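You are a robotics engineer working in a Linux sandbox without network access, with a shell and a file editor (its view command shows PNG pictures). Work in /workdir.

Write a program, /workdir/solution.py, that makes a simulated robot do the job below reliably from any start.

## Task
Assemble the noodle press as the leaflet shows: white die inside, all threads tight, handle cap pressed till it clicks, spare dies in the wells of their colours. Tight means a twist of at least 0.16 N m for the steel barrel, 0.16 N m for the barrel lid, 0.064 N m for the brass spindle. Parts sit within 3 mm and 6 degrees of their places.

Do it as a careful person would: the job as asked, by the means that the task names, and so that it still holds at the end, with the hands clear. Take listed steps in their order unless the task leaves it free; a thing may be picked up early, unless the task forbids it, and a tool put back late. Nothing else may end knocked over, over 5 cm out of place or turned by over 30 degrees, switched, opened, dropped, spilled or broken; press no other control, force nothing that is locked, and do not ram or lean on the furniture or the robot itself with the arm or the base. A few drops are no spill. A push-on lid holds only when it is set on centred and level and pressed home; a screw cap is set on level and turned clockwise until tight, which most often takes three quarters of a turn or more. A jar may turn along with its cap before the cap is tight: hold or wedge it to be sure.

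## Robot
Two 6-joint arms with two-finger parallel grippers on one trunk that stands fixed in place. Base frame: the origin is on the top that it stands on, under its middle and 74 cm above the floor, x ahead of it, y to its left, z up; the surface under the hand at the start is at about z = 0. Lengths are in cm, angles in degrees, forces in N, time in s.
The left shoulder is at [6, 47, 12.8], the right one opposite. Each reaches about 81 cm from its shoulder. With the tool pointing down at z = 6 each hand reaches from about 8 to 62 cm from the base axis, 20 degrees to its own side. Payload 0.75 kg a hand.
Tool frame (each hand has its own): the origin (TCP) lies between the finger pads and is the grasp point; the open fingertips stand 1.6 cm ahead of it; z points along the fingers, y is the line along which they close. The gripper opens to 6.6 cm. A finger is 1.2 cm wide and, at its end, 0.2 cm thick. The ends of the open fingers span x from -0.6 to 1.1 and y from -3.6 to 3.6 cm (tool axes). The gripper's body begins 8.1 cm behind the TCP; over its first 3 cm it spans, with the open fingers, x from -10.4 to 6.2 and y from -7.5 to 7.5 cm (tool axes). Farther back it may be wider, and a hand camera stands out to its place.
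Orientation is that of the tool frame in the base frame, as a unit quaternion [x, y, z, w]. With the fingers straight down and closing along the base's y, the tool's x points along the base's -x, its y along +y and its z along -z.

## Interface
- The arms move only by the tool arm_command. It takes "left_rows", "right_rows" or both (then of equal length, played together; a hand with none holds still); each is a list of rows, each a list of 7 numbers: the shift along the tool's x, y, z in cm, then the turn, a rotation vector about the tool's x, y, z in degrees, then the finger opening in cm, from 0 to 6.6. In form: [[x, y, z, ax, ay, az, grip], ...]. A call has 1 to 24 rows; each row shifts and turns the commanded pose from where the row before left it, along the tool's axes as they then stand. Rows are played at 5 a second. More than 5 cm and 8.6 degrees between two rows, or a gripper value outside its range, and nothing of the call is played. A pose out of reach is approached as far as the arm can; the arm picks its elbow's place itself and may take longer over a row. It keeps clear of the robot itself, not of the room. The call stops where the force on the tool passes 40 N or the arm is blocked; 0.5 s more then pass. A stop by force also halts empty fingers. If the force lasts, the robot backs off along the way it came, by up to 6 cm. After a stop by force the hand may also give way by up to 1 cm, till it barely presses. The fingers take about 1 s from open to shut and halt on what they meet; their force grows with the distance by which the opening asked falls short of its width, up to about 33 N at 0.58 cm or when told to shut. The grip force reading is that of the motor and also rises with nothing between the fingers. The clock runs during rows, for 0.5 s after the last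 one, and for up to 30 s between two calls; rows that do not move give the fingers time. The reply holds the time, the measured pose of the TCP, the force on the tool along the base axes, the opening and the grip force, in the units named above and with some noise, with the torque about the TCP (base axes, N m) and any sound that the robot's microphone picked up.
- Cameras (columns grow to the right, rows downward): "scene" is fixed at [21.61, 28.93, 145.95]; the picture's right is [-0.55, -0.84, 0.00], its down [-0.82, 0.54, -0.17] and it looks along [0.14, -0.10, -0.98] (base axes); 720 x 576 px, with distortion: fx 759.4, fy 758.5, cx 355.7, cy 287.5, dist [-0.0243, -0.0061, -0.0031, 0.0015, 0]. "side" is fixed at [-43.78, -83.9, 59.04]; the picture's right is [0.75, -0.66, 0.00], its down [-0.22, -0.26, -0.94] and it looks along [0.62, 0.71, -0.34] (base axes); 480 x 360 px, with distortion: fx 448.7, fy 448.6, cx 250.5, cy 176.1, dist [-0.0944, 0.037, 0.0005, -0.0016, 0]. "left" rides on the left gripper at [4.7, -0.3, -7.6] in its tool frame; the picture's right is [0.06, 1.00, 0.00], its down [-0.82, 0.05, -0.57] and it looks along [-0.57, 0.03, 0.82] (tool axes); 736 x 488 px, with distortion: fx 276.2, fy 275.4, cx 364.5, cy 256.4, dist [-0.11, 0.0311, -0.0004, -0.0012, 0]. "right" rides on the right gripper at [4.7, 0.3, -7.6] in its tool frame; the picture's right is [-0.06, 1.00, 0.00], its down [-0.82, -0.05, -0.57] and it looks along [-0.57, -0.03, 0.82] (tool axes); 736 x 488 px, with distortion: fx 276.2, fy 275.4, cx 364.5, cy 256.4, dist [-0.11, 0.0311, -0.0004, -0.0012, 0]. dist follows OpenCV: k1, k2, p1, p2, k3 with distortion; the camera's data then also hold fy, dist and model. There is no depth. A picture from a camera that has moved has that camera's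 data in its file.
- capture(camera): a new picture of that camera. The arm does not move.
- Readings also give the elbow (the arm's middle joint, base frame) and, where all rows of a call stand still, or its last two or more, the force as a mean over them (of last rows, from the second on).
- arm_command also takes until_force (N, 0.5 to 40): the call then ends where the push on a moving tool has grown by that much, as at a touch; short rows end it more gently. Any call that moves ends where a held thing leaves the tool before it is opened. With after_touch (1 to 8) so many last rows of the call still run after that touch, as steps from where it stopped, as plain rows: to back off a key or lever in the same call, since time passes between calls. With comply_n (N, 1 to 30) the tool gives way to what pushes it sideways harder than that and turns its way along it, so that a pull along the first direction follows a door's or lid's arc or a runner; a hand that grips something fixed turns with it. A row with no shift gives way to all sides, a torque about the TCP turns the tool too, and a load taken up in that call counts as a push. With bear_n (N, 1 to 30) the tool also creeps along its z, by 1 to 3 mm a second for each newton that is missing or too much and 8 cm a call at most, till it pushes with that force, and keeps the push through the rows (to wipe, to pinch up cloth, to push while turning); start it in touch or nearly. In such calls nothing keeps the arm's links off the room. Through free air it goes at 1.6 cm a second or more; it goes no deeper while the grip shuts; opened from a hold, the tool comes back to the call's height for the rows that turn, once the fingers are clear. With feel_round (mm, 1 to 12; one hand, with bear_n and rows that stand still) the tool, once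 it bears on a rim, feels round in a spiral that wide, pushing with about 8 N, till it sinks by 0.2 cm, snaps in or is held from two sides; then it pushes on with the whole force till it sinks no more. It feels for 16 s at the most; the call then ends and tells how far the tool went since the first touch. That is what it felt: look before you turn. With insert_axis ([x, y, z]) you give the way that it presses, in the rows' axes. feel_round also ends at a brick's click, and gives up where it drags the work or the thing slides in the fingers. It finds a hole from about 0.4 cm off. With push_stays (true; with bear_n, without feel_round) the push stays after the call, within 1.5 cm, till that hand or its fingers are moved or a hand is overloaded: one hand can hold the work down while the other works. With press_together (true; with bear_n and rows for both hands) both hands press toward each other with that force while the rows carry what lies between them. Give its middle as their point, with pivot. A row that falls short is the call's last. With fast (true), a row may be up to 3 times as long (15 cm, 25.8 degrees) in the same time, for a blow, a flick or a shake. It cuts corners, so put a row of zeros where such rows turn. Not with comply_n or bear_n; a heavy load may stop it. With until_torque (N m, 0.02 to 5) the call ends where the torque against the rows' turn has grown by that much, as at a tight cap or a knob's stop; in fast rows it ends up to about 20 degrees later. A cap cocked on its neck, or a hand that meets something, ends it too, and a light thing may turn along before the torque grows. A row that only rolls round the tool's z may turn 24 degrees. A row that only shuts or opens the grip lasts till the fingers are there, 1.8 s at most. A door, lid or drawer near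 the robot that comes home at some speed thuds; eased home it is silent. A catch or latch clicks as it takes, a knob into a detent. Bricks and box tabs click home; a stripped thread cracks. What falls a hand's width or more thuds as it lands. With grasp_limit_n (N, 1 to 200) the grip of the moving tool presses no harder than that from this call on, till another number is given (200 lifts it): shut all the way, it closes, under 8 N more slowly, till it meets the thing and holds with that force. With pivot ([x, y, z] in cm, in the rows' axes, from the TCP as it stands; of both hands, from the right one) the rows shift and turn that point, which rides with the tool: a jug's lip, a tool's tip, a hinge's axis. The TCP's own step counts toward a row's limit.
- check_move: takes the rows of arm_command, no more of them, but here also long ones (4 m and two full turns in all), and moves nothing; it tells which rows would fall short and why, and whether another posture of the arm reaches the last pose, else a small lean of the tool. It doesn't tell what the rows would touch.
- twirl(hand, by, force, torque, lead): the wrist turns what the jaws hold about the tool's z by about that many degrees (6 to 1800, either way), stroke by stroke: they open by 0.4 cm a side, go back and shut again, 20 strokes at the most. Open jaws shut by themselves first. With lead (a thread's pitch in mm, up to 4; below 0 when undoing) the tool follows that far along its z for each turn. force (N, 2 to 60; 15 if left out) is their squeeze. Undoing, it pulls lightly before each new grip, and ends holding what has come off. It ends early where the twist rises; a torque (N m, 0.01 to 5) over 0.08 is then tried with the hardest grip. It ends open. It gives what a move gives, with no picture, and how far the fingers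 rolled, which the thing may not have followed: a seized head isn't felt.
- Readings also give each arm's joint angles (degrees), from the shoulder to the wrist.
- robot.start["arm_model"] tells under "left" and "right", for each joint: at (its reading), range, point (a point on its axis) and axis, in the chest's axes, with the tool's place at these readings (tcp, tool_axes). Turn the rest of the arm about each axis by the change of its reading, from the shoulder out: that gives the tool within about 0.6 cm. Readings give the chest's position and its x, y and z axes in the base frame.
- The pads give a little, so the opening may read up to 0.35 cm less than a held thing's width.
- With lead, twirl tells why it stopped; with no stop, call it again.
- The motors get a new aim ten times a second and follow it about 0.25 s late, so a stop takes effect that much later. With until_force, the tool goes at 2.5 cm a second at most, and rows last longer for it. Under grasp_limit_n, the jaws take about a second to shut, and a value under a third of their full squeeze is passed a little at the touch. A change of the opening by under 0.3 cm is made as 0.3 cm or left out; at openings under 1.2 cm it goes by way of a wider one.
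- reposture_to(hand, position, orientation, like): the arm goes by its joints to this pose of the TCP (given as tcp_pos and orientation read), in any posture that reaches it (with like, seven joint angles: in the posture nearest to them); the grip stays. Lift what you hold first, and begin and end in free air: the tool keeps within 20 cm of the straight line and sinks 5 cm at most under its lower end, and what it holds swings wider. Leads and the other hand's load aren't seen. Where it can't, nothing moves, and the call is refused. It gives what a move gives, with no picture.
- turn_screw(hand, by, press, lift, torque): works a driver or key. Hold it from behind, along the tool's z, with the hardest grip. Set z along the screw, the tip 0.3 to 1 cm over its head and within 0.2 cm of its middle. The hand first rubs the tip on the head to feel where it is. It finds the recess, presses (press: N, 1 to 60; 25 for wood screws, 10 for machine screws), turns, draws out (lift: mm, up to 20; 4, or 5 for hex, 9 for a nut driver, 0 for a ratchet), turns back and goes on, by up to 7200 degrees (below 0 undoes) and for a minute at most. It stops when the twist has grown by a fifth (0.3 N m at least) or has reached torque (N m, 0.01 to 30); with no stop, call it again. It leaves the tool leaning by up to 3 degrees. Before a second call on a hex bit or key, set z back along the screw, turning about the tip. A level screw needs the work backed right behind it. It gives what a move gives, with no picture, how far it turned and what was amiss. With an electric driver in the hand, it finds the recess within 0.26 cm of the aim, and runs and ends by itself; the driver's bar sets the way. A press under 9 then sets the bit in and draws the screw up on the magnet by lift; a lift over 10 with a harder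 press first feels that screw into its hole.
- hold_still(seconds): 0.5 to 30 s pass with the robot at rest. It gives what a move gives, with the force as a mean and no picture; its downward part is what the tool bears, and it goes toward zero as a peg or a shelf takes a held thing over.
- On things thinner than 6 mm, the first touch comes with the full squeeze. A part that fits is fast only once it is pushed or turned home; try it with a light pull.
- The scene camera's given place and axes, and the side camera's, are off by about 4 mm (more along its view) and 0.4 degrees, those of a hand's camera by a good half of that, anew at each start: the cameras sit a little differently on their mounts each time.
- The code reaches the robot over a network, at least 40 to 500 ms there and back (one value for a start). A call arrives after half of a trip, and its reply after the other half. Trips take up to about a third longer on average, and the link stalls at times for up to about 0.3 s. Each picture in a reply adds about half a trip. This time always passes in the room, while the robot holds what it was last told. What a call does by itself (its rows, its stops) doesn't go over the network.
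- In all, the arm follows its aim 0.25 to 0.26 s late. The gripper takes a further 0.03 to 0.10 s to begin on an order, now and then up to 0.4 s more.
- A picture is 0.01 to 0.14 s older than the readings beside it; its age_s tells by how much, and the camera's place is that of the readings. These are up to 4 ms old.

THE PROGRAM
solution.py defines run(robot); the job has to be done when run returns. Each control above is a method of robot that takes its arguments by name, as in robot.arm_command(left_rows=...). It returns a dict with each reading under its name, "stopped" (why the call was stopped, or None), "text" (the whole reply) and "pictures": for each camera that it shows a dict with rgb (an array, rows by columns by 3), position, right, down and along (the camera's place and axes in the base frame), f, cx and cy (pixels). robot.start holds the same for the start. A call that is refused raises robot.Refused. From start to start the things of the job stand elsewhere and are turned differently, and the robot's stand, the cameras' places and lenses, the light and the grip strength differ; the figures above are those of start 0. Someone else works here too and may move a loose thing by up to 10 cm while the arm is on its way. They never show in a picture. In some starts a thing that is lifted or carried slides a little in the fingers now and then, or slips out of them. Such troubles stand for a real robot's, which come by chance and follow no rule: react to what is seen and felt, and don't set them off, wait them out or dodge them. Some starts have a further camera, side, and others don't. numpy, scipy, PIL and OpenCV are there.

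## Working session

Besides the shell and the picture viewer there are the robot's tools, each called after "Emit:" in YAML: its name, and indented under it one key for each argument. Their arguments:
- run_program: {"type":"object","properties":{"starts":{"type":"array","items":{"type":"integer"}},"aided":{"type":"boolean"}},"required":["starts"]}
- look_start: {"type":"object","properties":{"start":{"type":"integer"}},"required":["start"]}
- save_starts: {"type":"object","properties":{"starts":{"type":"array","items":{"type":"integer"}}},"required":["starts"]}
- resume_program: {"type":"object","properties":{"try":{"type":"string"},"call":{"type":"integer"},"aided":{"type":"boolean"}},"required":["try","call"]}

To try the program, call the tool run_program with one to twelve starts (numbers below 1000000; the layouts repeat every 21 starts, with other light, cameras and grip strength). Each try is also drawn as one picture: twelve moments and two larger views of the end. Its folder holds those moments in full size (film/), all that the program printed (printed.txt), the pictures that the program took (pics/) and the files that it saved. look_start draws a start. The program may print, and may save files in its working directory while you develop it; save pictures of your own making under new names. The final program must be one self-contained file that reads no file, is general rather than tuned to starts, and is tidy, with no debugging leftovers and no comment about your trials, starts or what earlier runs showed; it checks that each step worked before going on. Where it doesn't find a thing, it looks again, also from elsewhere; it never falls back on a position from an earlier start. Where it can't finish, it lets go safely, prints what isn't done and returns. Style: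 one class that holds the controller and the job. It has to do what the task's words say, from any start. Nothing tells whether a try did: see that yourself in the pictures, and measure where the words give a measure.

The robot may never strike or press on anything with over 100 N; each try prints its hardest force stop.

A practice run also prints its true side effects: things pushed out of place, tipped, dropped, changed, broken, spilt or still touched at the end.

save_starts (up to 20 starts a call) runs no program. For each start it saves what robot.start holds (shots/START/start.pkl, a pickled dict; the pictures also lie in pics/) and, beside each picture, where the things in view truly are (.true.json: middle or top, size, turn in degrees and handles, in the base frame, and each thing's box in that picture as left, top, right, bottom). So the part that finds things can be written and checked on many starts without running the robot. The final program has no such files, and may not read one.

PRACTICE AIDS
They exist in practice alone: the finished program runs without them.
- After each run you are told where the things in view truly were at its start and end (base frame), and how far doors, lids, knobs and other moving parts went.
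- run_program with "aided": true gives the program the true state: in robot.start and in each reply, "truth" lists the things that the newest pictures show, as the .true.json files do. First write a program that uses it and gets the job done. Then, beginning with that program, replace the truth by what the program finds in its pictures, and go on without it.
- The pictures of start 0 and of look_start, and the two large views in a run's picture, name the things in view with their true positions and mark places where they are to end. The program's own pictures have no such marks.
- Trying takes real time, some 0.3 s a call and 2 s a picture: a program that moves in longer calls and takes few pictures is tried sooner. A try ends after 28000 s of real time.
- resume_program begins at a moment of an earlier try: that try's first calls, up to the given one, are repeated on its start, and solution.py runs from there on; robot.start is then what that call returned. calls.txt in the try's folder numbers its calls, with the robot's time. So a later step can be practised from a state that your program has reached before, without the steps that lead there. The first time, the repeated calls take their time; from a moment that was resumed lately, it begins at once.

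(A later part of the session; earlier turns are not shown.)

```bash
cd /workdir && wc -l src/*.py && cat src/h_job.py
```

```text
  281 src/a_geometry.py
   87 src/b_parts.py
  150 src/c_vision.py
  176 src/d_search.py
  105 src/e_arm.py
   72 src/f_grips.py
  464 src/g_control.py
  507 src/h_job.py
    4 src/i_run.py
 1846 total

    # ------------------------------------------------------------ planning

    def seat(self, part):
        """The pose that a part has in the finished press."""
        if part is self.foot or part.done:
            return part.T
        return self.seat(part.carrier) @ part.place

    @staticmethod
    def efforts(arm, part, T, above=0.0, final=False):
        """How awkward a part at T is for an arm: for each grip, and each turn that leaves the part as it was."""
        poses = T[..., None, :, :] @ symmetries(part.kind)
        costs = np.full((len(GRIPS[part.kind]), *poses.shape[:-2]), np.inf)
        for cost, grip in zip(costs, GRIPS[part.kind]):
            tried = (poses[..., 2, :3] @ grip.T[:3, 2] < -0.2) & (grip.firm or not final)
            tools = poses[tried] @ grip.T
            cost[tried] = strain(arm, tools) + strain(arm, shift(z=above) @ tools) + (tilt(tools @ DOWN) / 60) ** 2 + grip.cost / 2
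            if final and part.kind in THREADS:
                cost[tried] += strain(arm, poses[tried] @ rz(-40) @ grip.T) / 4
        return costs

    def offers(self, arm, part, T, above=0.0, also=(), final=False):
        """For each grip on a part at T, the least cost at which the hand keeps clear, and the pose of the part for it.

        After tries that failed, the costs are shuffled a little so that another grip gets its turn.
        """
        poses, costs = T @ symmetries(part.kind), self.efforts(arm, part, T, above, final)
        obstacles = [*self.obstacles(arm, part, other_arm=False), *also]
        for cost, grip in zip(costs, GRIPS[part.kind]):
            tried, room = cost < 4.5, np.full(len(cost), -1.0)
            if tried.any():
                tools = poses[tried] @ grip.T
                q = inverse(arm, np.vstack([tools, tools @ shift(z=-3)]))
                room[tried] = self.clearance(arm, q, grip.opening, obstacles).reshape(2, -1).min(0)
            cost += np.where(room > 0.03, 0.6 * np.maximum(1 - room / 0.6, 0) ** 2, np.inf)
        costs += 0.3 * part.tries * np.random.default_rng(part.tries).random(costs.shape)
        return costs.min(1), poses[costs.argmin(1)]

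    def placings(self, part, also=()):
        """For each arm that may mount a part, its offers at the part's place.  The left arm builds the press itself."""
        goal = shift(z=part.rest) @ self.seat(part)
        return [(arm, *self.offers(arm, part, goal, part.depth + 0.4, also, final=True))
                for arm in (self.arms if part.tint in WELLS else [self.left])]

    def direct(self, part):
        """The cheapest way to carry a part to its place in one grip."""
        best = Record(cost=np.inf)
        for arm, places, ends in self.placings(part):
            picks, starts = self.offers(arm, part, part.T)
            k = (picks + places).argmin()
            if picks[k] + places[k] < best.cost:
                best = Record(cost=picks[k] + places[k], arm=arm, grip=GRIPS[part.kind][k], start=starts[k], goal=ends[k])
        return best

    def free_spots(self, part, also):
        """Poses in which a part lies on a level with room round it, well apart, and what speaks against each."""
        grid = block((4, -34, 0), (58, 50, 0), 0.5).reshape(109, 169, 3)
        inside = -np.max(np.abs(apply(inv(self.board.T), grid)[..., :2]) - [17, 37], -1)
        grid[..., 2] = np.where(inside > 0, 1.2, 0)
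        others = [t for t in self.obstacles(self.left, part, self.board, other_arm=False) if t is not TABLE]
        room = np.min([3 * np.abs(inside), *(gaps([*others, *also], grid + [0, 0, z], 6) for z in (0.5, 3))], 0)
        cells = np.argwhere(np.ones((27, 47))) * 3 + 14
        spots, found = grid[tuple(cells.T)], []
        for R in lies(part.kind):
            T = resting(thing(part.kind, R @ shift(z=-middle(part.kind))), 0)
            rim = apply(T, corners(part))[:, :2] / 0.5
            covered = cells[:, None] + np.unique(np.vstack([share * rim for share in np.linspace(0, 1, 9)]).round(), axis=0)
            spare = room[tuple(np.clip(covered, 0, [108, 168]).astype(int).T)].min(0)
            costs, chosen = 0.8 * np.maximum(1 - spare / 5, 0) ** 2 + norm(spots - part.T[:3, 3]) / 300, []
            for k in np.argsort(costs):
                if spare[k] > 1.2 and all(norm(spots[k] - spots[chosen]) > 4.4):
                    chosen.append(k)
            found += [(shift(*spots[k]) @ T, costs[k]) for k in chosen]
        return found

    def relay(self, part, also=()):
        """The cheapest way to set a part down where it can be carried to its place in one grip."""
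        best = Record(cost=np.inf)
        ways = [(T, tipping, 0.6 + drawback) for (T, drawback), tipping in product(self.free_spots(part, also), tippings(part))]
        if not ways:
            return best
        lying, tipped, extra = (np.array(column) for column in zip(*ways))
        picks = [(arm, *self.offers(arm, part, part.T)) for arm in self.arms]
        for second, place, _ in self.placings(part, also):
            onward = (self.efforts(second, part, lying).min(2) + place[:, None]).min(0)
            for first, pick, starts in [offer for offer in picks if np.isfinite(offer[1]).any()]:
                least = 0.4 * (self.efforts(first, part, lying @ tipped, 1).min(2) + pick[:, None]).min(0) + onward + extra
                for tried, n in enumerate(np.argsort(least)[:60]):
                    if least[n] + 0.03 * tried >= best.cost:
                        break
                    drops, ends = self.offers(first, part, lying[n] @ tipped[n], 1)
                    k = (pick + drops).argmin()
                    cost = 0.4 * (pick[k] + drops[k]) + (self.offers(second, part, lying[n], 0, also)[0] + place).min() + extra[n]
                    if cost < best.cost:
                        best = Record(cost=cost, arm=first, grip=GRIPS[part.kind][k], start=starts[k], goal=ends[k], lie=lying[n])
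        return best

    # ------------------------------------------------------------ handling

    def refit(self, part, T, views, spread):
        """Fits a part, from the pose T on, to the views."""
        there = posed(part, T)
        return fit([there], views, shift(*centre(there)), spread, self.rest_of(part), (7, 4, 2.5, 1.5, 1, 0.7))
< truncated lines 176-291 >
... the load into its place; where it doesn't go in, lifts it and tries again, then a little aside.

        The bridge's neck stops the fingertips, so the white die goes the last millimetres by itself.
        """
        part = arm.held
        deepest, highest = 0 if part.kind == 'piston' else -0.7, 0.5 if part.name == 'white die' else 0.3
        for aside in [(0, 0), (0, 0), (0.14, 0), (-0.14, 0), (0, 0.14), (0, -0.14)]:
            goal = self.hover(arm, goal, part.depth + 0.4, final=True)
            height = self.sink(arm, shift(*aside) @ goal, deepest)
            if height > highest and part.kind not in ('pillar', 'spindle'):
                self.wiggle(arm, goal, height)
                height = self.sink(arm, goal, deepest)
            self.note('in', height)
            if height <= highest and self.sight_load(arm, self.look(arm)):
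                error = step_of(inv(goal) @ part.T)
                self.note('seated', error)
                if norm(error[:2]) < 0.45 and error[2] < highest + 0.05 and norm(error[3:5]) < 8:
                    return
            self.move(arm, eased(arm, shift(z=goal[2, 3] + part.depth + 1 - part.T[2, 3]) @ self.tool(arm)), free=False)
        raise Failure('the %s does not go into its place' % part.name)

    def let_go(self, arm, width):
        self.move(arm, self.tool(arm), free=False)
        arm.held = None
        self.set_grip(arm, width)
        self.move(arm, eased(arm, self.tool(arm) @ shift(z=-4.5)))

    def put_down(self, arm, goal, height=0.5):
        self.hover(arm, goal, height)
        self.sink(arm, goal)
        self.let_go(arm, min(arm.width + 1.6, OPEN))

    def shift_over(self, plan, part):
        """Carries a part to a place from which it is easier to mount."""
        self.note('relay', plan.cost, plan.arm.side, plan.goal[:3, 3])
        self.take(plan, part)
        self.put_down(plan.arm, plan.goal)
        part.T = shift(*(part.T - plan.goal)[:2, 3]) @ plan.lie

    # ------------------------------------------------------------ threads

    def swing(self, arm, part, tools, width, most_strain, least_bend):
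        """For each of the tool poses, how far it can be turned clockwise about an upright part's axis."""
        poses = about(part.T[:3, 3], rz(-np.arange(0, 310, 10)))[None] @ tools[:, None]
        q = inverse(arm, poses)
        good = (strain(arm, poses) < most_strain) & (bend(arm, poses) > least_bend)
        good[:, 1:] &= np.abs(np.diff(q, axis=1)).max(2) < 30
        good = np.cumprod(good, 1) > 0
        if good.any():
            good[good] = self.clearance(arm, q[good], width, self.obstacles(arm, part)) > 0
        return 10 * (np.cumprod(good, 1).sum(1) - 1)

    def stroke(self, arm, part):
        """Turns a part that the fingers hold as far as the arm can, or till it is tight.

        Tells the angle and whether the part is tight.
        """
        (lead, _, torque), start = THREADS[part.kind], self.tool(arm)
        span = self.swing(arm, part, start[None], arm.width, 2, min(22, arm.q[2] - 1))[0]
        self.note('stroke', span, 'lean', tilt(start @ DOWN), arm.q)

        def turn_to(goal, **options):
            angles = np.linspace(angle, goal, int(abs(goal - angle) / 3) + 2)
            poses = np.array([shift(z=-0.2 - lead * a / 360) @ about(part.T[:3, 3], rz(-a)) @ start for a in angles])
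            stop = self.follow(arm, inverse(arm, poses), pace=1.5, free=False, **options)
            if stop and 'torque' not in stop:
                raise Failure('the %s arm was %s' % (arm.side, stop))
            turned = goal + wrap(heading(start[:, 1]) - heading(self.tool(arm)[:, 1]) - goal, 360)
            self.note('tw', goal, turned, 'z', self.tool(arm)[2, 3], arm.torque, arm.width)
            return turned if stop else goal, bool(stop)

        angle, careful, tight = 0, 0, False
        while angle < span and not tight:
            if careful:
                angle, careful = turn_to(angle + (1.5 if arm.torque[2] > 0.6 * torque else 2.5))[0], careful - 1
            else:
                angle, stopped = turn_to(min(angle + 85, span), until_torque=0.1)
                careful = 3 * stopped
            if arm.torque[2] > 0.1:
                careful = 3
            tight = arm.torque[2] >= torque
        part.T = shift(z=-lead * angle / 360) @ part.T
        return angle, tight

    def screw(self, arm, part):
        """Turns a part that has been set on its thread, stroke by stroke, till it is tight."""
        choice, tight = TWISTS[part.kind], False
        while not tight:
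            if part.turned > 360 * THREADS[part.kind][1] + 700:
                raise Failure('the %s does not get tight' % part.name)
            if not arm.held:
                seat = self.seat(part)
                poses = shift(z=max(part.T[2, 3] - seat[2, 3], 0)) @ seat @ symmetries(part.kind)
                tools = np.vstack([poses @ grip.T for grip in choice])
                k = (self.swing(arm, part, tools, choice[0].opening, 0.6, 26) - 2 * tilt(tools @ DOWN)).argmax()
                part.T, arm.grip = poses[k % len(poses)], choice[0].opening
                self.travel(arm, eased(arm, tools[k] @ shift(z=-4.5)))
                self.close_on(arm, part, choice[k // len(poses)])
            arm.held = None
            angle, tight = self.stroke(arm, part)
            part.turned += max(angle, 10)
            self.let_go(arm, choice[0].opening)
        self.note('tight', part.turned)

    # ------------------------------------------------------------ handle and cap

    def align_handle(self, handle, spindle):
        """Turns the handle's place so that it fits the spindle's hexagon, is easy to reach and lies near the bridge's line."""
        views = self.inspect(self.left, apply(spindle.T, [0, 0, 4.4]), 3)
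        level = shift(*spindle.T[:3, 3]) @ rz(heading(spindle.carrier.T[:, 0]))
        fits = {a: fit([thing('hexagon', level @ rz(a))], views, level @ shift(z=4.4), [0.1, 0.1, 0.1, 0.3, 0.3, 3],
                       blurs=(1.5, 1, 0.7, 0.6)) for a in range(-30, 30, 6)}
        best = max(fits, key=lambda a: fits[a].score)
        self.note('hex', np.array([f.score for f in fits.values()]), best, fits[best].step)

        def cost(turn):
            handle.place = shift(*handle.place[:3, 3]) @ rz(turn)
            return self.placings(handle)[0][1].min() + (turn / 70) ** 2
        cost(min(best + fits[best].step[5] + np.array([-60, 0, 60]), key=cost))

    def press_home(self, arm, cap):
        """Bears on the cap with the shut fingertips, ever harder, till it clicks.

        The press stands loose on its pillars, so the joints are led on to keep the tips right over its axis.
        """
        top = shift(*apply(self.seat(cap), [0, 0, 1.5 + cap.rest]))
        tools = np.array([top @ rz(a) @ rx(lean) @ DOWN @ shift(-0.3, 0, -TIPS)
                          for a in range(0, 360, 15) for lean in leans(40, 5)])
        tool = tools[(strain(arm, shift(z=1.5) @ tools) + (tilt(tools @ DOWN) / 30) ** 2).argmin()]
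        self.travel(arm, eased(arm, shift(z=3) @ tool))
        self.set_grip(arm, 0)
        self.move(arm, shift(z=0.7) @ tool)
        self.settle(arm, shift(z=0.7) @ tool)
        self.move(arm, shift(z=-0.2) @ tool, pace=0.3, free=False)
        aim, stop = inverse(arm.nominal, arm.aim), None
        for _ in range(24):
            q, height = arm.q + arm.offset, (self.tool(arm) - tool)[2, 3]
            self.note('press', step_of(inv(top) @ self.tool(arm) @ inv(tool) @ top), arm.force, self.heard)
            if self.heard or stop or arm.force[2] > 34 or height < -0.8:
                break
            lever = (apply(forward(arm, q + 0.1 * np.eye(6)), [0, 0, TIPS]) - apply(self.tool(arm), [0, 0, TIPS]))[:, 2] / 0.1
            aim += 0.8 * (inverse(arm, shift(z=height) @ tool) - q) - 2.2 * lever / STIFFNESS
            stop = self.send(arm, [forward(arm.nominal, aim)] * 2)
        self.move(arm, shift(z=height) @ tool, free=False)
        self.move(arm, eased(arm, shift(z=3) @ tool))
        self.set_grip(arm, 4)
        if not self.heard:
            raise Failure('the cap does not click')

    # ------------------------------------------------------------ the job

    def sits(self, part, views, higher=0.0):
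        """Whether the views show a part in its place, or at most so much higher."""
        self.sight_carrier(part, views)
        fits = {z: self.refit(part, shift(z=z) @ self.seat(part), views, (0.3, 0.3, 0.3, 5, 5, 3)) for z in (0, higher / 2, higher)}
        z, found = max(fits.items(), key=lambda item: item[1].score)
        self.note('sits', part.name, found.score, found.count, z, found.step)
        rise, lean = z + found.step[2], norm(found.step[3:])
        if part.tint in WELLS and rise + 2.1 * np.radians(lean) > 0.18:
            return False
        return found.score > 0.42 and found.count > 35 and norm(found.step[:2]) < 0.25 and -0.3 < rise < higher + 0.22 and lean < 4.5

    def check(self, arm, part, higher=0.0):
        """Looks whether a part is in its place; in doubt, from three more sides.

        If it is not, it gets the pose in which it lies askew on that place, or none.
        """
        if part.kind not in ('die', 'spindle') and self.sits(part, [self.look(arm)], higher):
            return True
        seat = self.seat(part)
        views = self.inspect(arm, centre(posed(part, seat)), 3)
        if self.sits(part, views, higher):
            return True
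        starts = [shift(*apply(rz(way), [aside, 0, 0])) @ about(seat[:3, 3], rz(way) @ ry(lean) @ rz(-way)) @ shift(z=z) @ seat
                  for way, (aside, lean), z in product(range(0, 360, 60), ((0.2, -6), (0.7, -15), (0.1, 12), (0.8, 0)),
                                                       (0.2, part.rest + part.depth / 2, part.rest + part.depth))]
        fits = [self.refit(part, T, views, (0.4, 0.4, 0.4, 8, 8, 8)) for T in starts]
        k = np.argmax([found.score for found in fits])
        part.T = levelled(part.kind, fits[k].motion @ starts[k]) if fits[k].score > 0.52 else None
        self.note('askew', part.name, fits[k].score, step_of(inv(seat) @ fits[k].motion @ starts[k]))
        return False

    def clear_the_way(self):
        """Moves the parts that the press would shut in while they can still be reached."""
        press = []
        for part in self.parts:
            if part.T is not None and not part.set_on and press:
                now, then = (min(self.offers(arm, part, part.T, 0, also)[0].min() for arm in self.arms) for also in ((), press))
                if then > now + 0.8:
                    plan = self.relay(part, press)
                    if np.isfinite(plan.cost):
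                        self.at_hand = part
                        self.shift_over(plan, part)
            press.append(posed(part, self.seat(part)))

    def bring(self, part):
        """Sets a part onto its place, by way of another place if no grip serves both ends well; tells with which arm."""
        if part.kind == 'handle':
            self.align_handle(part, self.named('spindle'))
        plan = self.direct(part)
        self.note('direct', part.name, plan.cost)
        if plan.cost > 1.6:
            relay = self.relay(part)
            if relay.cost < plan.cost:
                self.shift_over(relay, part)
                plan = self.direct(part)
        if not np.isfinite(plan.cost):
            raise Failure('there is no way to grasp the %s' % part.name)
        self.take(plan, part)
        self.heard = ''
        self.set_in(plan.arm, plan.goal)
        part.set_on, part.turned = True, 0
        if part.kind not in THREADS:
            self.let_go(plan.arm, plan.grip.opening)
        return plan.arm

    def mount(self, part):
        """Does one step of the leaflet, and checks it."""
        self.at_hand = part
        if part.T is None:
            self.find(part, centre(posed(part, self.seat(part))) if part.tries else None)
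        arm = self.left if part.set_on else self.bring(part)
        self.use(arm)
        if part.kind in THREADS:
            self.screw(arm, part)
        if part.kind == 'cap' and not self.heard:
            if not self.check(arm, part, part.rest):
                raise Failure('the cap is not on the spindle')
            self.press_home(arm, part)
        if not self.check(arm, part):
            raise Failure('the %s does not sit in its place' % part.name)
        part.T, part.done = self.seat(part), True

    def free_hands(self):
        """Puts back what a hand still holds, or else opens it and draws it back."""
        for arm in self.arms:
            if arm.held:
                self.set_grip(arm, 0)
            if arm.held and arm.width > 0.15 and not arm.held.set_on:
                try:
                    self.put_down(arm, arm.source, 3)
                except Failure as trouble:
                    print('While putting back: %s.' % trouble)
            if arm.held or arm.grip < 0.1:
                arm.held = None
                self.set_grip(arm, min(arm.width + 1.4, OPEN))
            if not arm.parked:
                self.slide(arm, eased(arm, self.tool(arm) @ shift(z=-3)), free=False)

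    def recover(self):
        """After a trouble, frees the hands and finds out where the part at hand is."""
        part = self.at_hand
        self.free_hands()
        last = None if part.T is None else centre(part)
        if part.set_on:
            part.set_on = self.check(self.left, part, part.rest) or part.turned > 300
        elif last is not None:
            self.find(part, last)
        part.tries += last is None or part.T is None or norm(centre(part) - last) < 1

    def work(self):
        """Takes the steps in their order, and each one anew after a trouble."""
        self.get_bearings()
        troubles, in_trouble = 0, False
        while not all(part.done for part in self.parts):
            try:
                if in_trouble:
                    self.recover()
                in_trouble = False
                if not self.parts[0].set_on:
                    self.clear_the_way()
                self.mount(next(part for part in self.parts if not part.done))
            except Failure as trouble:
                troubles, in_trouble = troubles + 1, True
                print('Trouble: %s.' % trouble)
                self.note('TROUBLE', trouble)
                if troubles > 30 or self.at_hand.tries > 7:
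                    raise

    def assemble(self):
        """Does the job, takes the hands clear whatever has gone wrong, and tells what isn't done."""
        for stage in (self.work, self.free_hands, self.withdraw):
            try:
                stage()
            except Exception as trouble:
                print('Giving up: %s.' % trouble)
        undone = [part.name for part in self.parts if not part.done]
        print('Not done: %s.' % ', '.join(undone) if undone else 'The press is assembled.')
```

```bash
cd /workdir && sed -n 108,235p src/h_job.py
```

```text
        if stop:
            raise Failure('the %s arm was %s' % (arm.side, stop))

    def close_on(self, arm, part, grip):
        """Goes in from the pose in front of a grip and shuts the fingers on the part; tells where it then sits in the hand."""
        tool = part.T @ grip.T
        self.move(arm, eased(arm, tool @ shift(z=-2)))
        self.settle(arm, eased(arm, tool @ shift(z=-2)), 0.1)
        for allowed in (0.25, 0.3, 0.4, 0.6):
            self.move(arm, tool, pace=0.6, free=False)
            if norm((tool - self.tool(arm))[:3, 3]) < allowed:
                break
        else:
            raise Failure('the fingers do not get round the %s' % part.name)
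        self.set_grip(arm, 0)
        error = step_of(inv(tool) @ self.tool(arm))
        self.note('grip', part.name, arm.width - grip.width, error)
        if not -0.45 < arm.width - grip.width < 0.35:
            self.slide(arm, self.tool(arm), free=False)
            raise Failure('the fingers did not close on the %s' % part.name)
        return inv(grip.T @ nudge(error * [1, 0, 1, 0, 1, 1]))

    def take(self, plan, part):
        """Looks at a part from close by, grasps it and lifts it."""
        arm, grip = plan.arm, plan.grip
        self.use(arm)
        part.T, arm.grip = plan.start, grip.opening
        self.travel(arm, eased(arm, part.T @ grip.T @ shift(z=-5)))
        found = self.refit(part, part.T, [self.look(arm)], (0.5, 0.5, 0.1, 2, 2, 5))
        self.note('take', part.name, arm.side, 'lean', tilt(part.T @ grip.T @ DOWN), found.score, found.count, found.step)
        if found.score < max(0.4, 0.7 * part.score):
            raise Failure('the %s is not where it was' % part.name)
        part.T = arm.source = found.motion @ part.T
        arm.hold, arm.held = self.close_on(arm, part, grip), part
        self.move(arm, eased(arm, shift(z=3) @ self.tool(arm)))

    def sight_load(self, arm, view):
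        """Corrects where the load sits, as it may slide or swing between the fingers; tells whether it was made out."""
        part, tool = arm.held, self.tool(arm)
        part.T = tool @ arm.hold
        pads = apply(tool, block((0.3, -arm.width / 2, 0.4), (0.3, arm.width / 2, TIPS), max(arm.width, 0.01)))
        while gaps([part], pads).min() < -0.3:      # the fingers have closed further, on a thinner place
            part.T = shift(z=-0.2) @ part.T
            arm.hold = inv(tool) @ part.T
        slight = [(0, 0, 0), (0.35, 0, 0), (-0.35, 0, 0), (0, 0.35, 0), (0, -0.35, 0), (0, 0, 8), (0, 0, -8)]
        fits, hiders = [], [p for p in self.parts if p.done and gaps([p], centre(part)[None]) < 3]
        for starts in (slight, product((-0.7, 0, 0.7), (-0.6, 0, 0.6, 1.2), range(-30, 31, 10))):
            if not fits or max(f.score for f in fits) < 0.5:
                fits += [fit([part], [view], tool @ shift(z=1), np.array([0.2, 0.05, 0.15, 1, 4, 1.5]) * (1 + abs(pitch) / 15), hiders,
                             (4, 2.5, 1.5, 1, 0.7, 0.6), (x, 0, z, 0, pitch, 0)) for x, z, pitch in starts]
        found = max(fits, key=lambda f: f.score - 0.1 * norm(f.step[:3]) - 0.005 * norm(f.step[3:]))
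        self.note('load', found.score, found.count, found.step, len(fits), arm.width)
        if found.score > 0.36:
            part.T = found.motion @ part.T
            arm.hold = inv(tool) @ part.T
        return found.score > 0.36

    def sight_carrier(self, part, views):
        """Corrects the place of the foot or bridge under a part, with all that it carries; tells by how much.

        It can only slide and turn, so what is off in height and tilt is corrected in the views.
        """
        group, seat = [part.carrier, *(p for p in self.parts if p.done and p.carrier is part.carrier)], self.seat(part)
        found = fit(group, views, seat, [0.25, 0.25, 0.15, 0.3, 0.3, 1], self.rest_of(*group))
        self.note('carrier', part.carrier.name, found.score, found.count, found.step)
        if found.score < 0.45 or found.count < 60:
            return np.eye(4)
        motion = seat @ nudge(found.step * [1, 1, 0, 0, 0, 1]) @ inv(seat)
        for t in group:
            t.T = motion @ t.T
        for view in views:
            view.T = motion @ inv(found.motion) @ view.T
        return motion

    def hover(self, arm, goal, height, final=False):
        """Brings the load that high over its goal, and corrects by sight; tells where the goal then is."""
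        self.travel(arm, eased(arm, shift(z=height + 0.8) @ goal @ inv(arm.hold)))
        view = self.look(arm)
        made_out = self.sight_load(arm, view)
        if final:
            goal = self.sight_carrier(arm.held, [view]) @ goal
        tool = shift(z=height) @ goal @ inv(arm.hold)
        if final and not made_out or not np.isfinite(strain(arm, tool)):
            raise Failure('the %s has slid in the fingers' % arm.held.name)
        self.move(arm, tool, pace=0.5)
        self.settle(arm, tool)
        self.note('over', step_of(inv(goal) @ arm.held.T), 'lean', tilt(tool @ DOWN))
        return goal

    def sink(self, arm, goal, deepest=-0.7):
        """Lowers the load toward its goal till it rests on something; tells how much higher it stays."""
        aimed = height = arm.held.T[2, 3] - goal[2, 3]
        held_up = 0
        while held_up < 2 and (held_up or aimed > deepest):
            aimed, before = aimed if held_up else max(aimed - 0.3, deepest), height
            self.move(arm, shift(z=aimed) @ goal @ inv(arm.hold), pace=0.2, free=False)
            height = arm.held.T[2, 3] - goal[2, 3]
            self.note('sink', aimed, step_of(inv(goal) @ arm.held.T), arm.force)
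            held_up = held_up + 1 if height > max(aimed + 0.35, before - 0.12) else 0
            if held_up and height < 0.2:
                break
        return height

    def wiggle(self, arm, goal, height):
        """Rubs the load round on what it rests on, lightly, so that it may find its way in."""
        shares = np.sin(np.linspace(0, np.pi, 40))
        poses = [shift(z=height - 0.4) @ goal @ shift(*apply(rz(28 * k), [0.22 * share, 0, 0]))
                 @ rz(8 * share * np.sin(k / 3) * (arm.held.kind == 'handle')) for k, share in enumerate(shares)]
        if self.follow(arm, inverse(arm, np.array(poses) @ inv(arm.hold)), pace=0.12, free=False):
            raise Failure('the %s arm was stopped' % arm.side)

    def set_in(self, arm, goal):
        """Lowers the load into its place; where it doesn't go in, lifts it and tries again, then a little aside.

        The bridge's neck stops the fingertips, so the white die goes the last millimetres by itself.
        """
        part = arm.held
        deepest, highest = 0 if part.kind == 'piston' else -0.7, 0.5 if part.name == 'white die' else 0.3
        for aside in [(0, 0), (0, 0), (0.14, 0), (-0.14, 0), (0, 0.14), (0, -0.14)]:
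            goal = self.hover(arm, goal, part.depth + 0.4, final=True)
            height = self.sink(arm, shift(*aside) @ goal, deepest)
            if height > highest and part.kind not in ('pillar', 'spindle'):
                self.wiggle(arm, goal, height)
                height = self.sink(arm, goal, deepest)
            self.note('in', height)
            if height <= highest and self.sight_load(arm, self.look(arm)):
                error = step_of(inv(goal) @ part.T)
                self.note('seated', error)
```

```bash
cd /workdir && sed -n 1,260p src/g_control.py
```

```text
class Failure(Exception):
    """A step did not come out as it should."""


class NoodlePress:
    """The controller of both arms, and the job."""

    def __init__(self, robot):
        self.robot = robot
        self.left, self.right = self.arms = [self.make_arm(side) for side in ('left', 'right')]
        self.foot, self.board = thing('foot'), thing('board')
        self.parts = [thing(kind, None, tint, carrier=carrier, place=place, rest=rest, depth=depth,
                            set_on=False, turned=0, done=False, tries=0)
                      for kind, tint, carrier, place, rest, depth in STEPS]
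        self.things = [self.foot, self.board, *self.parts, *(thing('holder', None, 'wood') for _ in range(3))]
        for part in self.parts:
            part.carrier = self.named(part.carrier)
        self.room, self.unseen, self.sights, self.heard, self.at_hand = [], [ANYTHING], [], '', self.parts[0]

    def named(self, name):
        return next(t for t in self.things if t.name == name)

    def other(self, arm):
        return self.right if arm is self.left else self.left

    def rest_of(self, *but):
        return [t for t in self.things if t.T is not None and not any(t is b for b in but)]

    # ------------------------------------------------------------ readings

    def make_arm(self, side):
        start = self.robot.start
        model = start['arm_model'][side]
        joints = np.array([*(model['point'][k] for k in (1, 3, 5)), model['tcp']])
        arm = Record(side=side, shoulder=np.round(joints[0] + start['chest position'], 1),
                     lengths=norm(np.diff(joints, axis=0)), offset=np.zeros(6), remount=np.zeros(6),
                     grip=OPEN, held=None, hold=None, parked=False)
        arm.root = shift(*arm.shoulder)
        arm.nominal = Record(root=arm.root, lengths=arm.lengths)
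        self.read(arm, start)
        self.relax(arm)
        arm.lens = make_view(start['pictures'][side])
        arm.mount = inv(arm.aim) @ arm.lens.T
        arm.base = fixture('base', lathe([(0, 0), (11, 0), (11, 2.5), (6.5, 4), (6.5, 16), (0, 16)],
                                         shift(*arm.shoulder[:2])))
        return arm

    @staticmethod
    def read(arm, reply):
        T = shift(*reply[arm.side + '_tcp_pos'])
        T[:3, :3] = Rotation.from_quat(reply[arm.side + '_orientation']).as_matrix()
        arm.q, arm.width = inverse(arm.nominal, T), reply[arm.side + '_width']
        arm.force, arm.torque = np.array(reply[arm.side + '_force']), np.array(reply[arm.side + '_torque'])

    @staticmethod
    def tool(arm):
        """The true pose of an arm's tool."""
        return forward(arm, arm.q + arm.offset)

    def call(self, arm, control, **arguments):
        reply = getattr(self.robot, control)(**arguments)
        for each in self.arms:
            self.read(each, reply)
        self.heard += str(reply.get('heard') or '')
        if arm.held:
            arm.held.T = self.tool(arm) @ arm.hold
        return reply

    # ------------------------------------------------------------ moving

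    def send(self, arm, aims, **options):
        """Plays commanded poses, one a row; tells why the arm stopped, if it did."""
        rows, T = [], arm.aim
        for aim in aims:
            step = step_of(inv(T) @ aim)
            count = int(max(norm(step[:3]) / 4.8, norm(step[3:]) / 8.3)) + 1
            for A in [between(T, aim, (k + 1) / count) for k in range(count)]:
                row = step_of(inv(T) @ A).round(2)      # the robot takes two decimals
                rows.append([*map(float, row), float(arm.grip)])
                T = T @ nudge(row)
        for k in range(0, len(rows), 24):
            reply = self.call(arm, 'arm_command', **{arm.side + '_rows': rows[k:k + 24]}, **options)
            if reply['stopped']:
                self.relax(arm)
                return reply['stopped']
        arm.aim = T
        return None

    @staticmethod
    def relax(arm):
        """After a stop, the arm is aimed at where it stands."""
        arm.aim, arm.moves = forward(arm.nominal, arm.q), 0

    def follow(self, arm, path, pace=2.6, rest=1, free=True, **options):
        """Runs along true joint angles at pace cm a row, leading each joint by its sag and friction.

        In free air, what the joints miss at the end corrects the reckoning of where the arm is aimed.
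        """
        steps = step_of(inv(forward(arm, path[:-1])) @ forward(arm, path[1:]))
        way = np.r_[0, np.cumsum(np.maximum(norm(steps[:, :3]), norm(steps[:, 3:]) / 2.8) + 1e-9)]
        count = int(way[-1] / pace) + 1
        shares = np.ones(count) if count < 3 else np.r_[0.5, np.ones(count - 1), 0.5, 0.15]
        marks = way[-1] * np.cumsum(shares) / shares.sum()
        aims, last, play = [], arm.q, np.zeros(6)
        for q in np.stack([np.interp(marks, way, angles) for angles in path.T], 1) - arm.offset:
            play, last = np.clip(play + (q - last) / 0.1, -1, 1), q
            aims.append(forward(arm.nominal, q + trail(q, play)))
        stop = self.send(arm, aims + rest * aims[-1:] + [forward(arm.nominal, q + trail(q, 0))], **options)
        if free and not stop:
            arm.moves += 1
            miss = np.clip(q - arm.q, -1, 1) * np.abs(play)
            arm.aim = forward(arm.nominal, inverse(arm.nominal, arm.aim) - max(1 / (arm.moves + 1), 0.15) * miss)
            error = step_of(inv(forward(arm.nominal, q)) @ forward(arm.nominal, arm.q))
            if norm(error[:3]) > 1.5 or norm(error[3:]) > 2.2:
                self.note('RESYNC', error)
                arm.aim, arm.moves = forward(arm.nominal, arm.q + trail(arm.q, 0)), 0
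        return stop

    def slide(self, arm, T, pace=1.0, **options):
        """Moves the tool straight to T."""
        if bend(arm, T) < LOWEST[2] - 3:
            raise Failure('the %s arm does not reach so far' % arm.side)
        return self.follow(arm, straight_line(arm, self.tool(arm), T), pace, **options)

    def settle(self, arm, T, within=0.05, tries=6):
        """Brings the tool to T in free air, closely in all but height."""
        for _ in range(tries):
            now = self.tool(arm)
            miss = (T - now)[:3, 3]
            if norm(miss[:2]) < within and abs(miss[2]) < 0.4 and norm(step_of(inv(now) @ T)[3:]) < 0.7:
                return
            if self.slide(arm, shift(z=-miss[2]) @ T if abs(miss[2]) < 0.4 else T, rest=2):
                raise Failure('the arm was stopped')

    def set_grip(self, arm, width):
        arm.grip = float(np.clip(width, 0, OPEN))
        self.send(arm, [arm.aim] * 2)

    # ------------------------------------------------------------ keeping clear

    def obstacles(self, arm, *but, other_arm=True):
        other = self.other(arm)
        elbow, wrist, tool = links(other, other.q + other.offset)
        fore = lathe([(0, 0), (5, 0), (5, other.lengths[1]), (0, other.lengths[1])], wrist @ shift(z=-other.lengths[1]))
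        hand = lathe([(0, -22), (11, -22), (11, -6), (5, 2), (0, 2)], tool)
        return [TABLE, POST, *self.room, *self.unseen, arm.base, other.base,
                *other_arm * [fixture('other arm', fore, hand)], *self.rest_of(arm.held, *but)]

    @staticmethod
    def clearance(arm, q, width, obstacles, load=None):
        """For each set of true joint angles, the room round hand, forearm and the points of a load.

        The robot keeps the hand, where it reads it, off the arm's own base, so that counts as well.
        """
        elbow, wrist, tool = links(arm, q)
        balls = hand_balls(width)
        read = apply(forward(arm.nominal, q - arm.offset), balls[:, :3]) - [*arm.shoulder[:2], 0]
        off_base = np.maximum(norm(read[..., :2]) - 11.7, read[..., 2] - 8.5) - balls[:, 3]
        if load is not None:
            balls = np.vstack([balls, np.c_[load, np.zeros(len(load))]])
        fore = np.linspace(elbow[:, :3, 3], wrist[:, :3, 3], 6, axis=1)
        points = np.concatenate([apply(tool, balls[:, :3]), fore], 1)
        return np.hstack([gaps(obstacles, points, 7) - np.r_[balls[:, 3], np.full(6, 4.5)], off_base]).min(1)

    @staticmethod
    def raised(arm, T, height, reach, swerve):
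        """T at that height, swung toward the middle, and drawn in till the wrist is within reach of the shoulder."""
        T = about(arm.shoulder, rz(-swerve * np.sign(arm.shoulder[1]))) @ shift(z=max(height - T[2, 3], 0)) @ T
        way = T[:3, 3] - arm.lengths[2] * T[:3, 2] - arm.shoulder
        beyond = norm(way[:2]) - np.sqrt(max(reach ** 2 - way[2] ** 2, 400))
        return shift(*-max(beyond, 0) * unit(way[:2])) @ T

    def route(self, arm, goal):
        """The lowest way to goal that keeps clear, as true joint angles, or None."""
        if not np.isfinite(strain(arm, goal)):
            return None
        start, obstacles = self.tool(arm), self.obstacles(arm)
        load = apply(arm.hold, corners(arm.held)) if arm.held else None
        width = max(arm.width, arm.grip)
        ends = self.clearance(arm, inverse(arm, np.array([start, goal])), width, obstacles, load)
        best = -1, None
        for swerve, height, reach in [(0, 0, 60), *product((0, 20, -20), (6, 9, 12, 16, 20, 24, 28), (59.5, 52, 44))]:
            stops = inverse(arm, np.array([start, *(self.raised(arm, T, height, reach, swerve) for T in (start, goal)), goal]))
            if height and not np.isfinite(strain(arm, forward(arm, stops[1:3]))).all():
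                continue
            path = np.vstack([joint_line(a, b) for a, b in zip(stops, stops[1:])])
            tips = forward(arm, path)[:, :3, 3]
            need = np.minimum(1.8, np.minimum(*(room - 0.15 + 0.3 * norm(tips - end)
                                                for room, end in zip(ends, tips[[0, -1]]))))
            spare = (self.clearance(arm, path, width, obstacles, load) - need).min()
            if spare >= 0:
                return path
            if spare > best[0]:
                best = spare, path
        return best[1]

    def reach(self, arm, goal):
        """Moves the tool to goal if there is a clear way; tells whether there was one."""
        path = self.route(arm, goal)
        stop = path is not None and self.follow(arm, path)
        if stop:
            raise Failure('the %s arm was %s' % (arm.side, stop))
        return path is not None

    def travel(self, arm, goal):
        if not self.reach(arm, goal):
            raise Failure('there is no clear way for the %s arm' % arm.side)

    def park(self, arm):
        way = -np.sign(arm.shoulder[1]) * 14
        self.travel(arm, shift(*arm.shoulder[:2], 20) @ rz(way) @ shift(23) @ DOWN)
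        arm.parked = True

    def withdraw(self):
        for arm in self.arms:
            if not arm.parked:
                self.park(arm)

    def use(self, arm):
        if not self.other(arm).parked:
            self.park(self.other(arm))
        arm.parked = False

    # ------------------------------------------------------------ looking

    @staticmethod
    def camera(arm, q):
        """The true pose of a hand's camera at the read joint angles q."""
        return forward(arm, q + arm.offset) @ arm.mount @ nudge(arm.remount)

    def look(self, arm):
        """A view from a hand's camera, with the fingers masked."""
        view = make_view(self.robot.capture(camera=arm.side)['pictures'][arm.side])
        view.q = arm.q = inverse(arm.nominal, view.T @ inv(arm.mount))
        view.T, view.arm = self.camera(arm, view.q), arm
        view.free = finger_mask(posed(view, arm.mount @ nudge(arm.remount)), arm.width)
        return view

    def outlooks(self, arm, target, distances, leans=(0, 15, 30, 45)):
        """Tool poses in reach and in free air whose camera has target in the open part of its picture."""
        turns = np.array([rz(a) @ ry(lean) @ rz(b) @ DOWN for lean in leans
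                          for a in range(0, 360, 30 if lean else 360) for b in range(0, 360, 30)])
        poses = np.vstack([shift(*target) @ turns @ shift(*-apply(arm.mount, d * unit(np.array([0, -0.42, 1]))))
                           for d in distances])
        poses = poses[strain(arm, poses) < 0.8]
        if len(poses):
            poses = poses[self.clearance(arm, inverse(arm, poses), OPEN, self.obstacles(arm)) > 2]
        return poses

    def inspect(self, arm, point, count, distances=(14, 17)):
        """Views of a point from unlike sides."""
        self.use(arm)
        poses, views = self.outlooks(arm, point, distances, (0, 15, 30)), []
        while len(poses) and len(views) < count:
            eyes = apply(poses, arm.mount[:3, 3])
            apart = np.min([np.full(len(eyes), 9), *(norm(eyes - view.T[:3, 3]) for view in views)], 0)
            k = (apart - norm(eyes - point) / 2 - 3 * strain(arm, poses) - tilt(poses @ DOWN) / 15
                 - norm(inverse(arm, poses) - arm.q) / 100).argmax()
```

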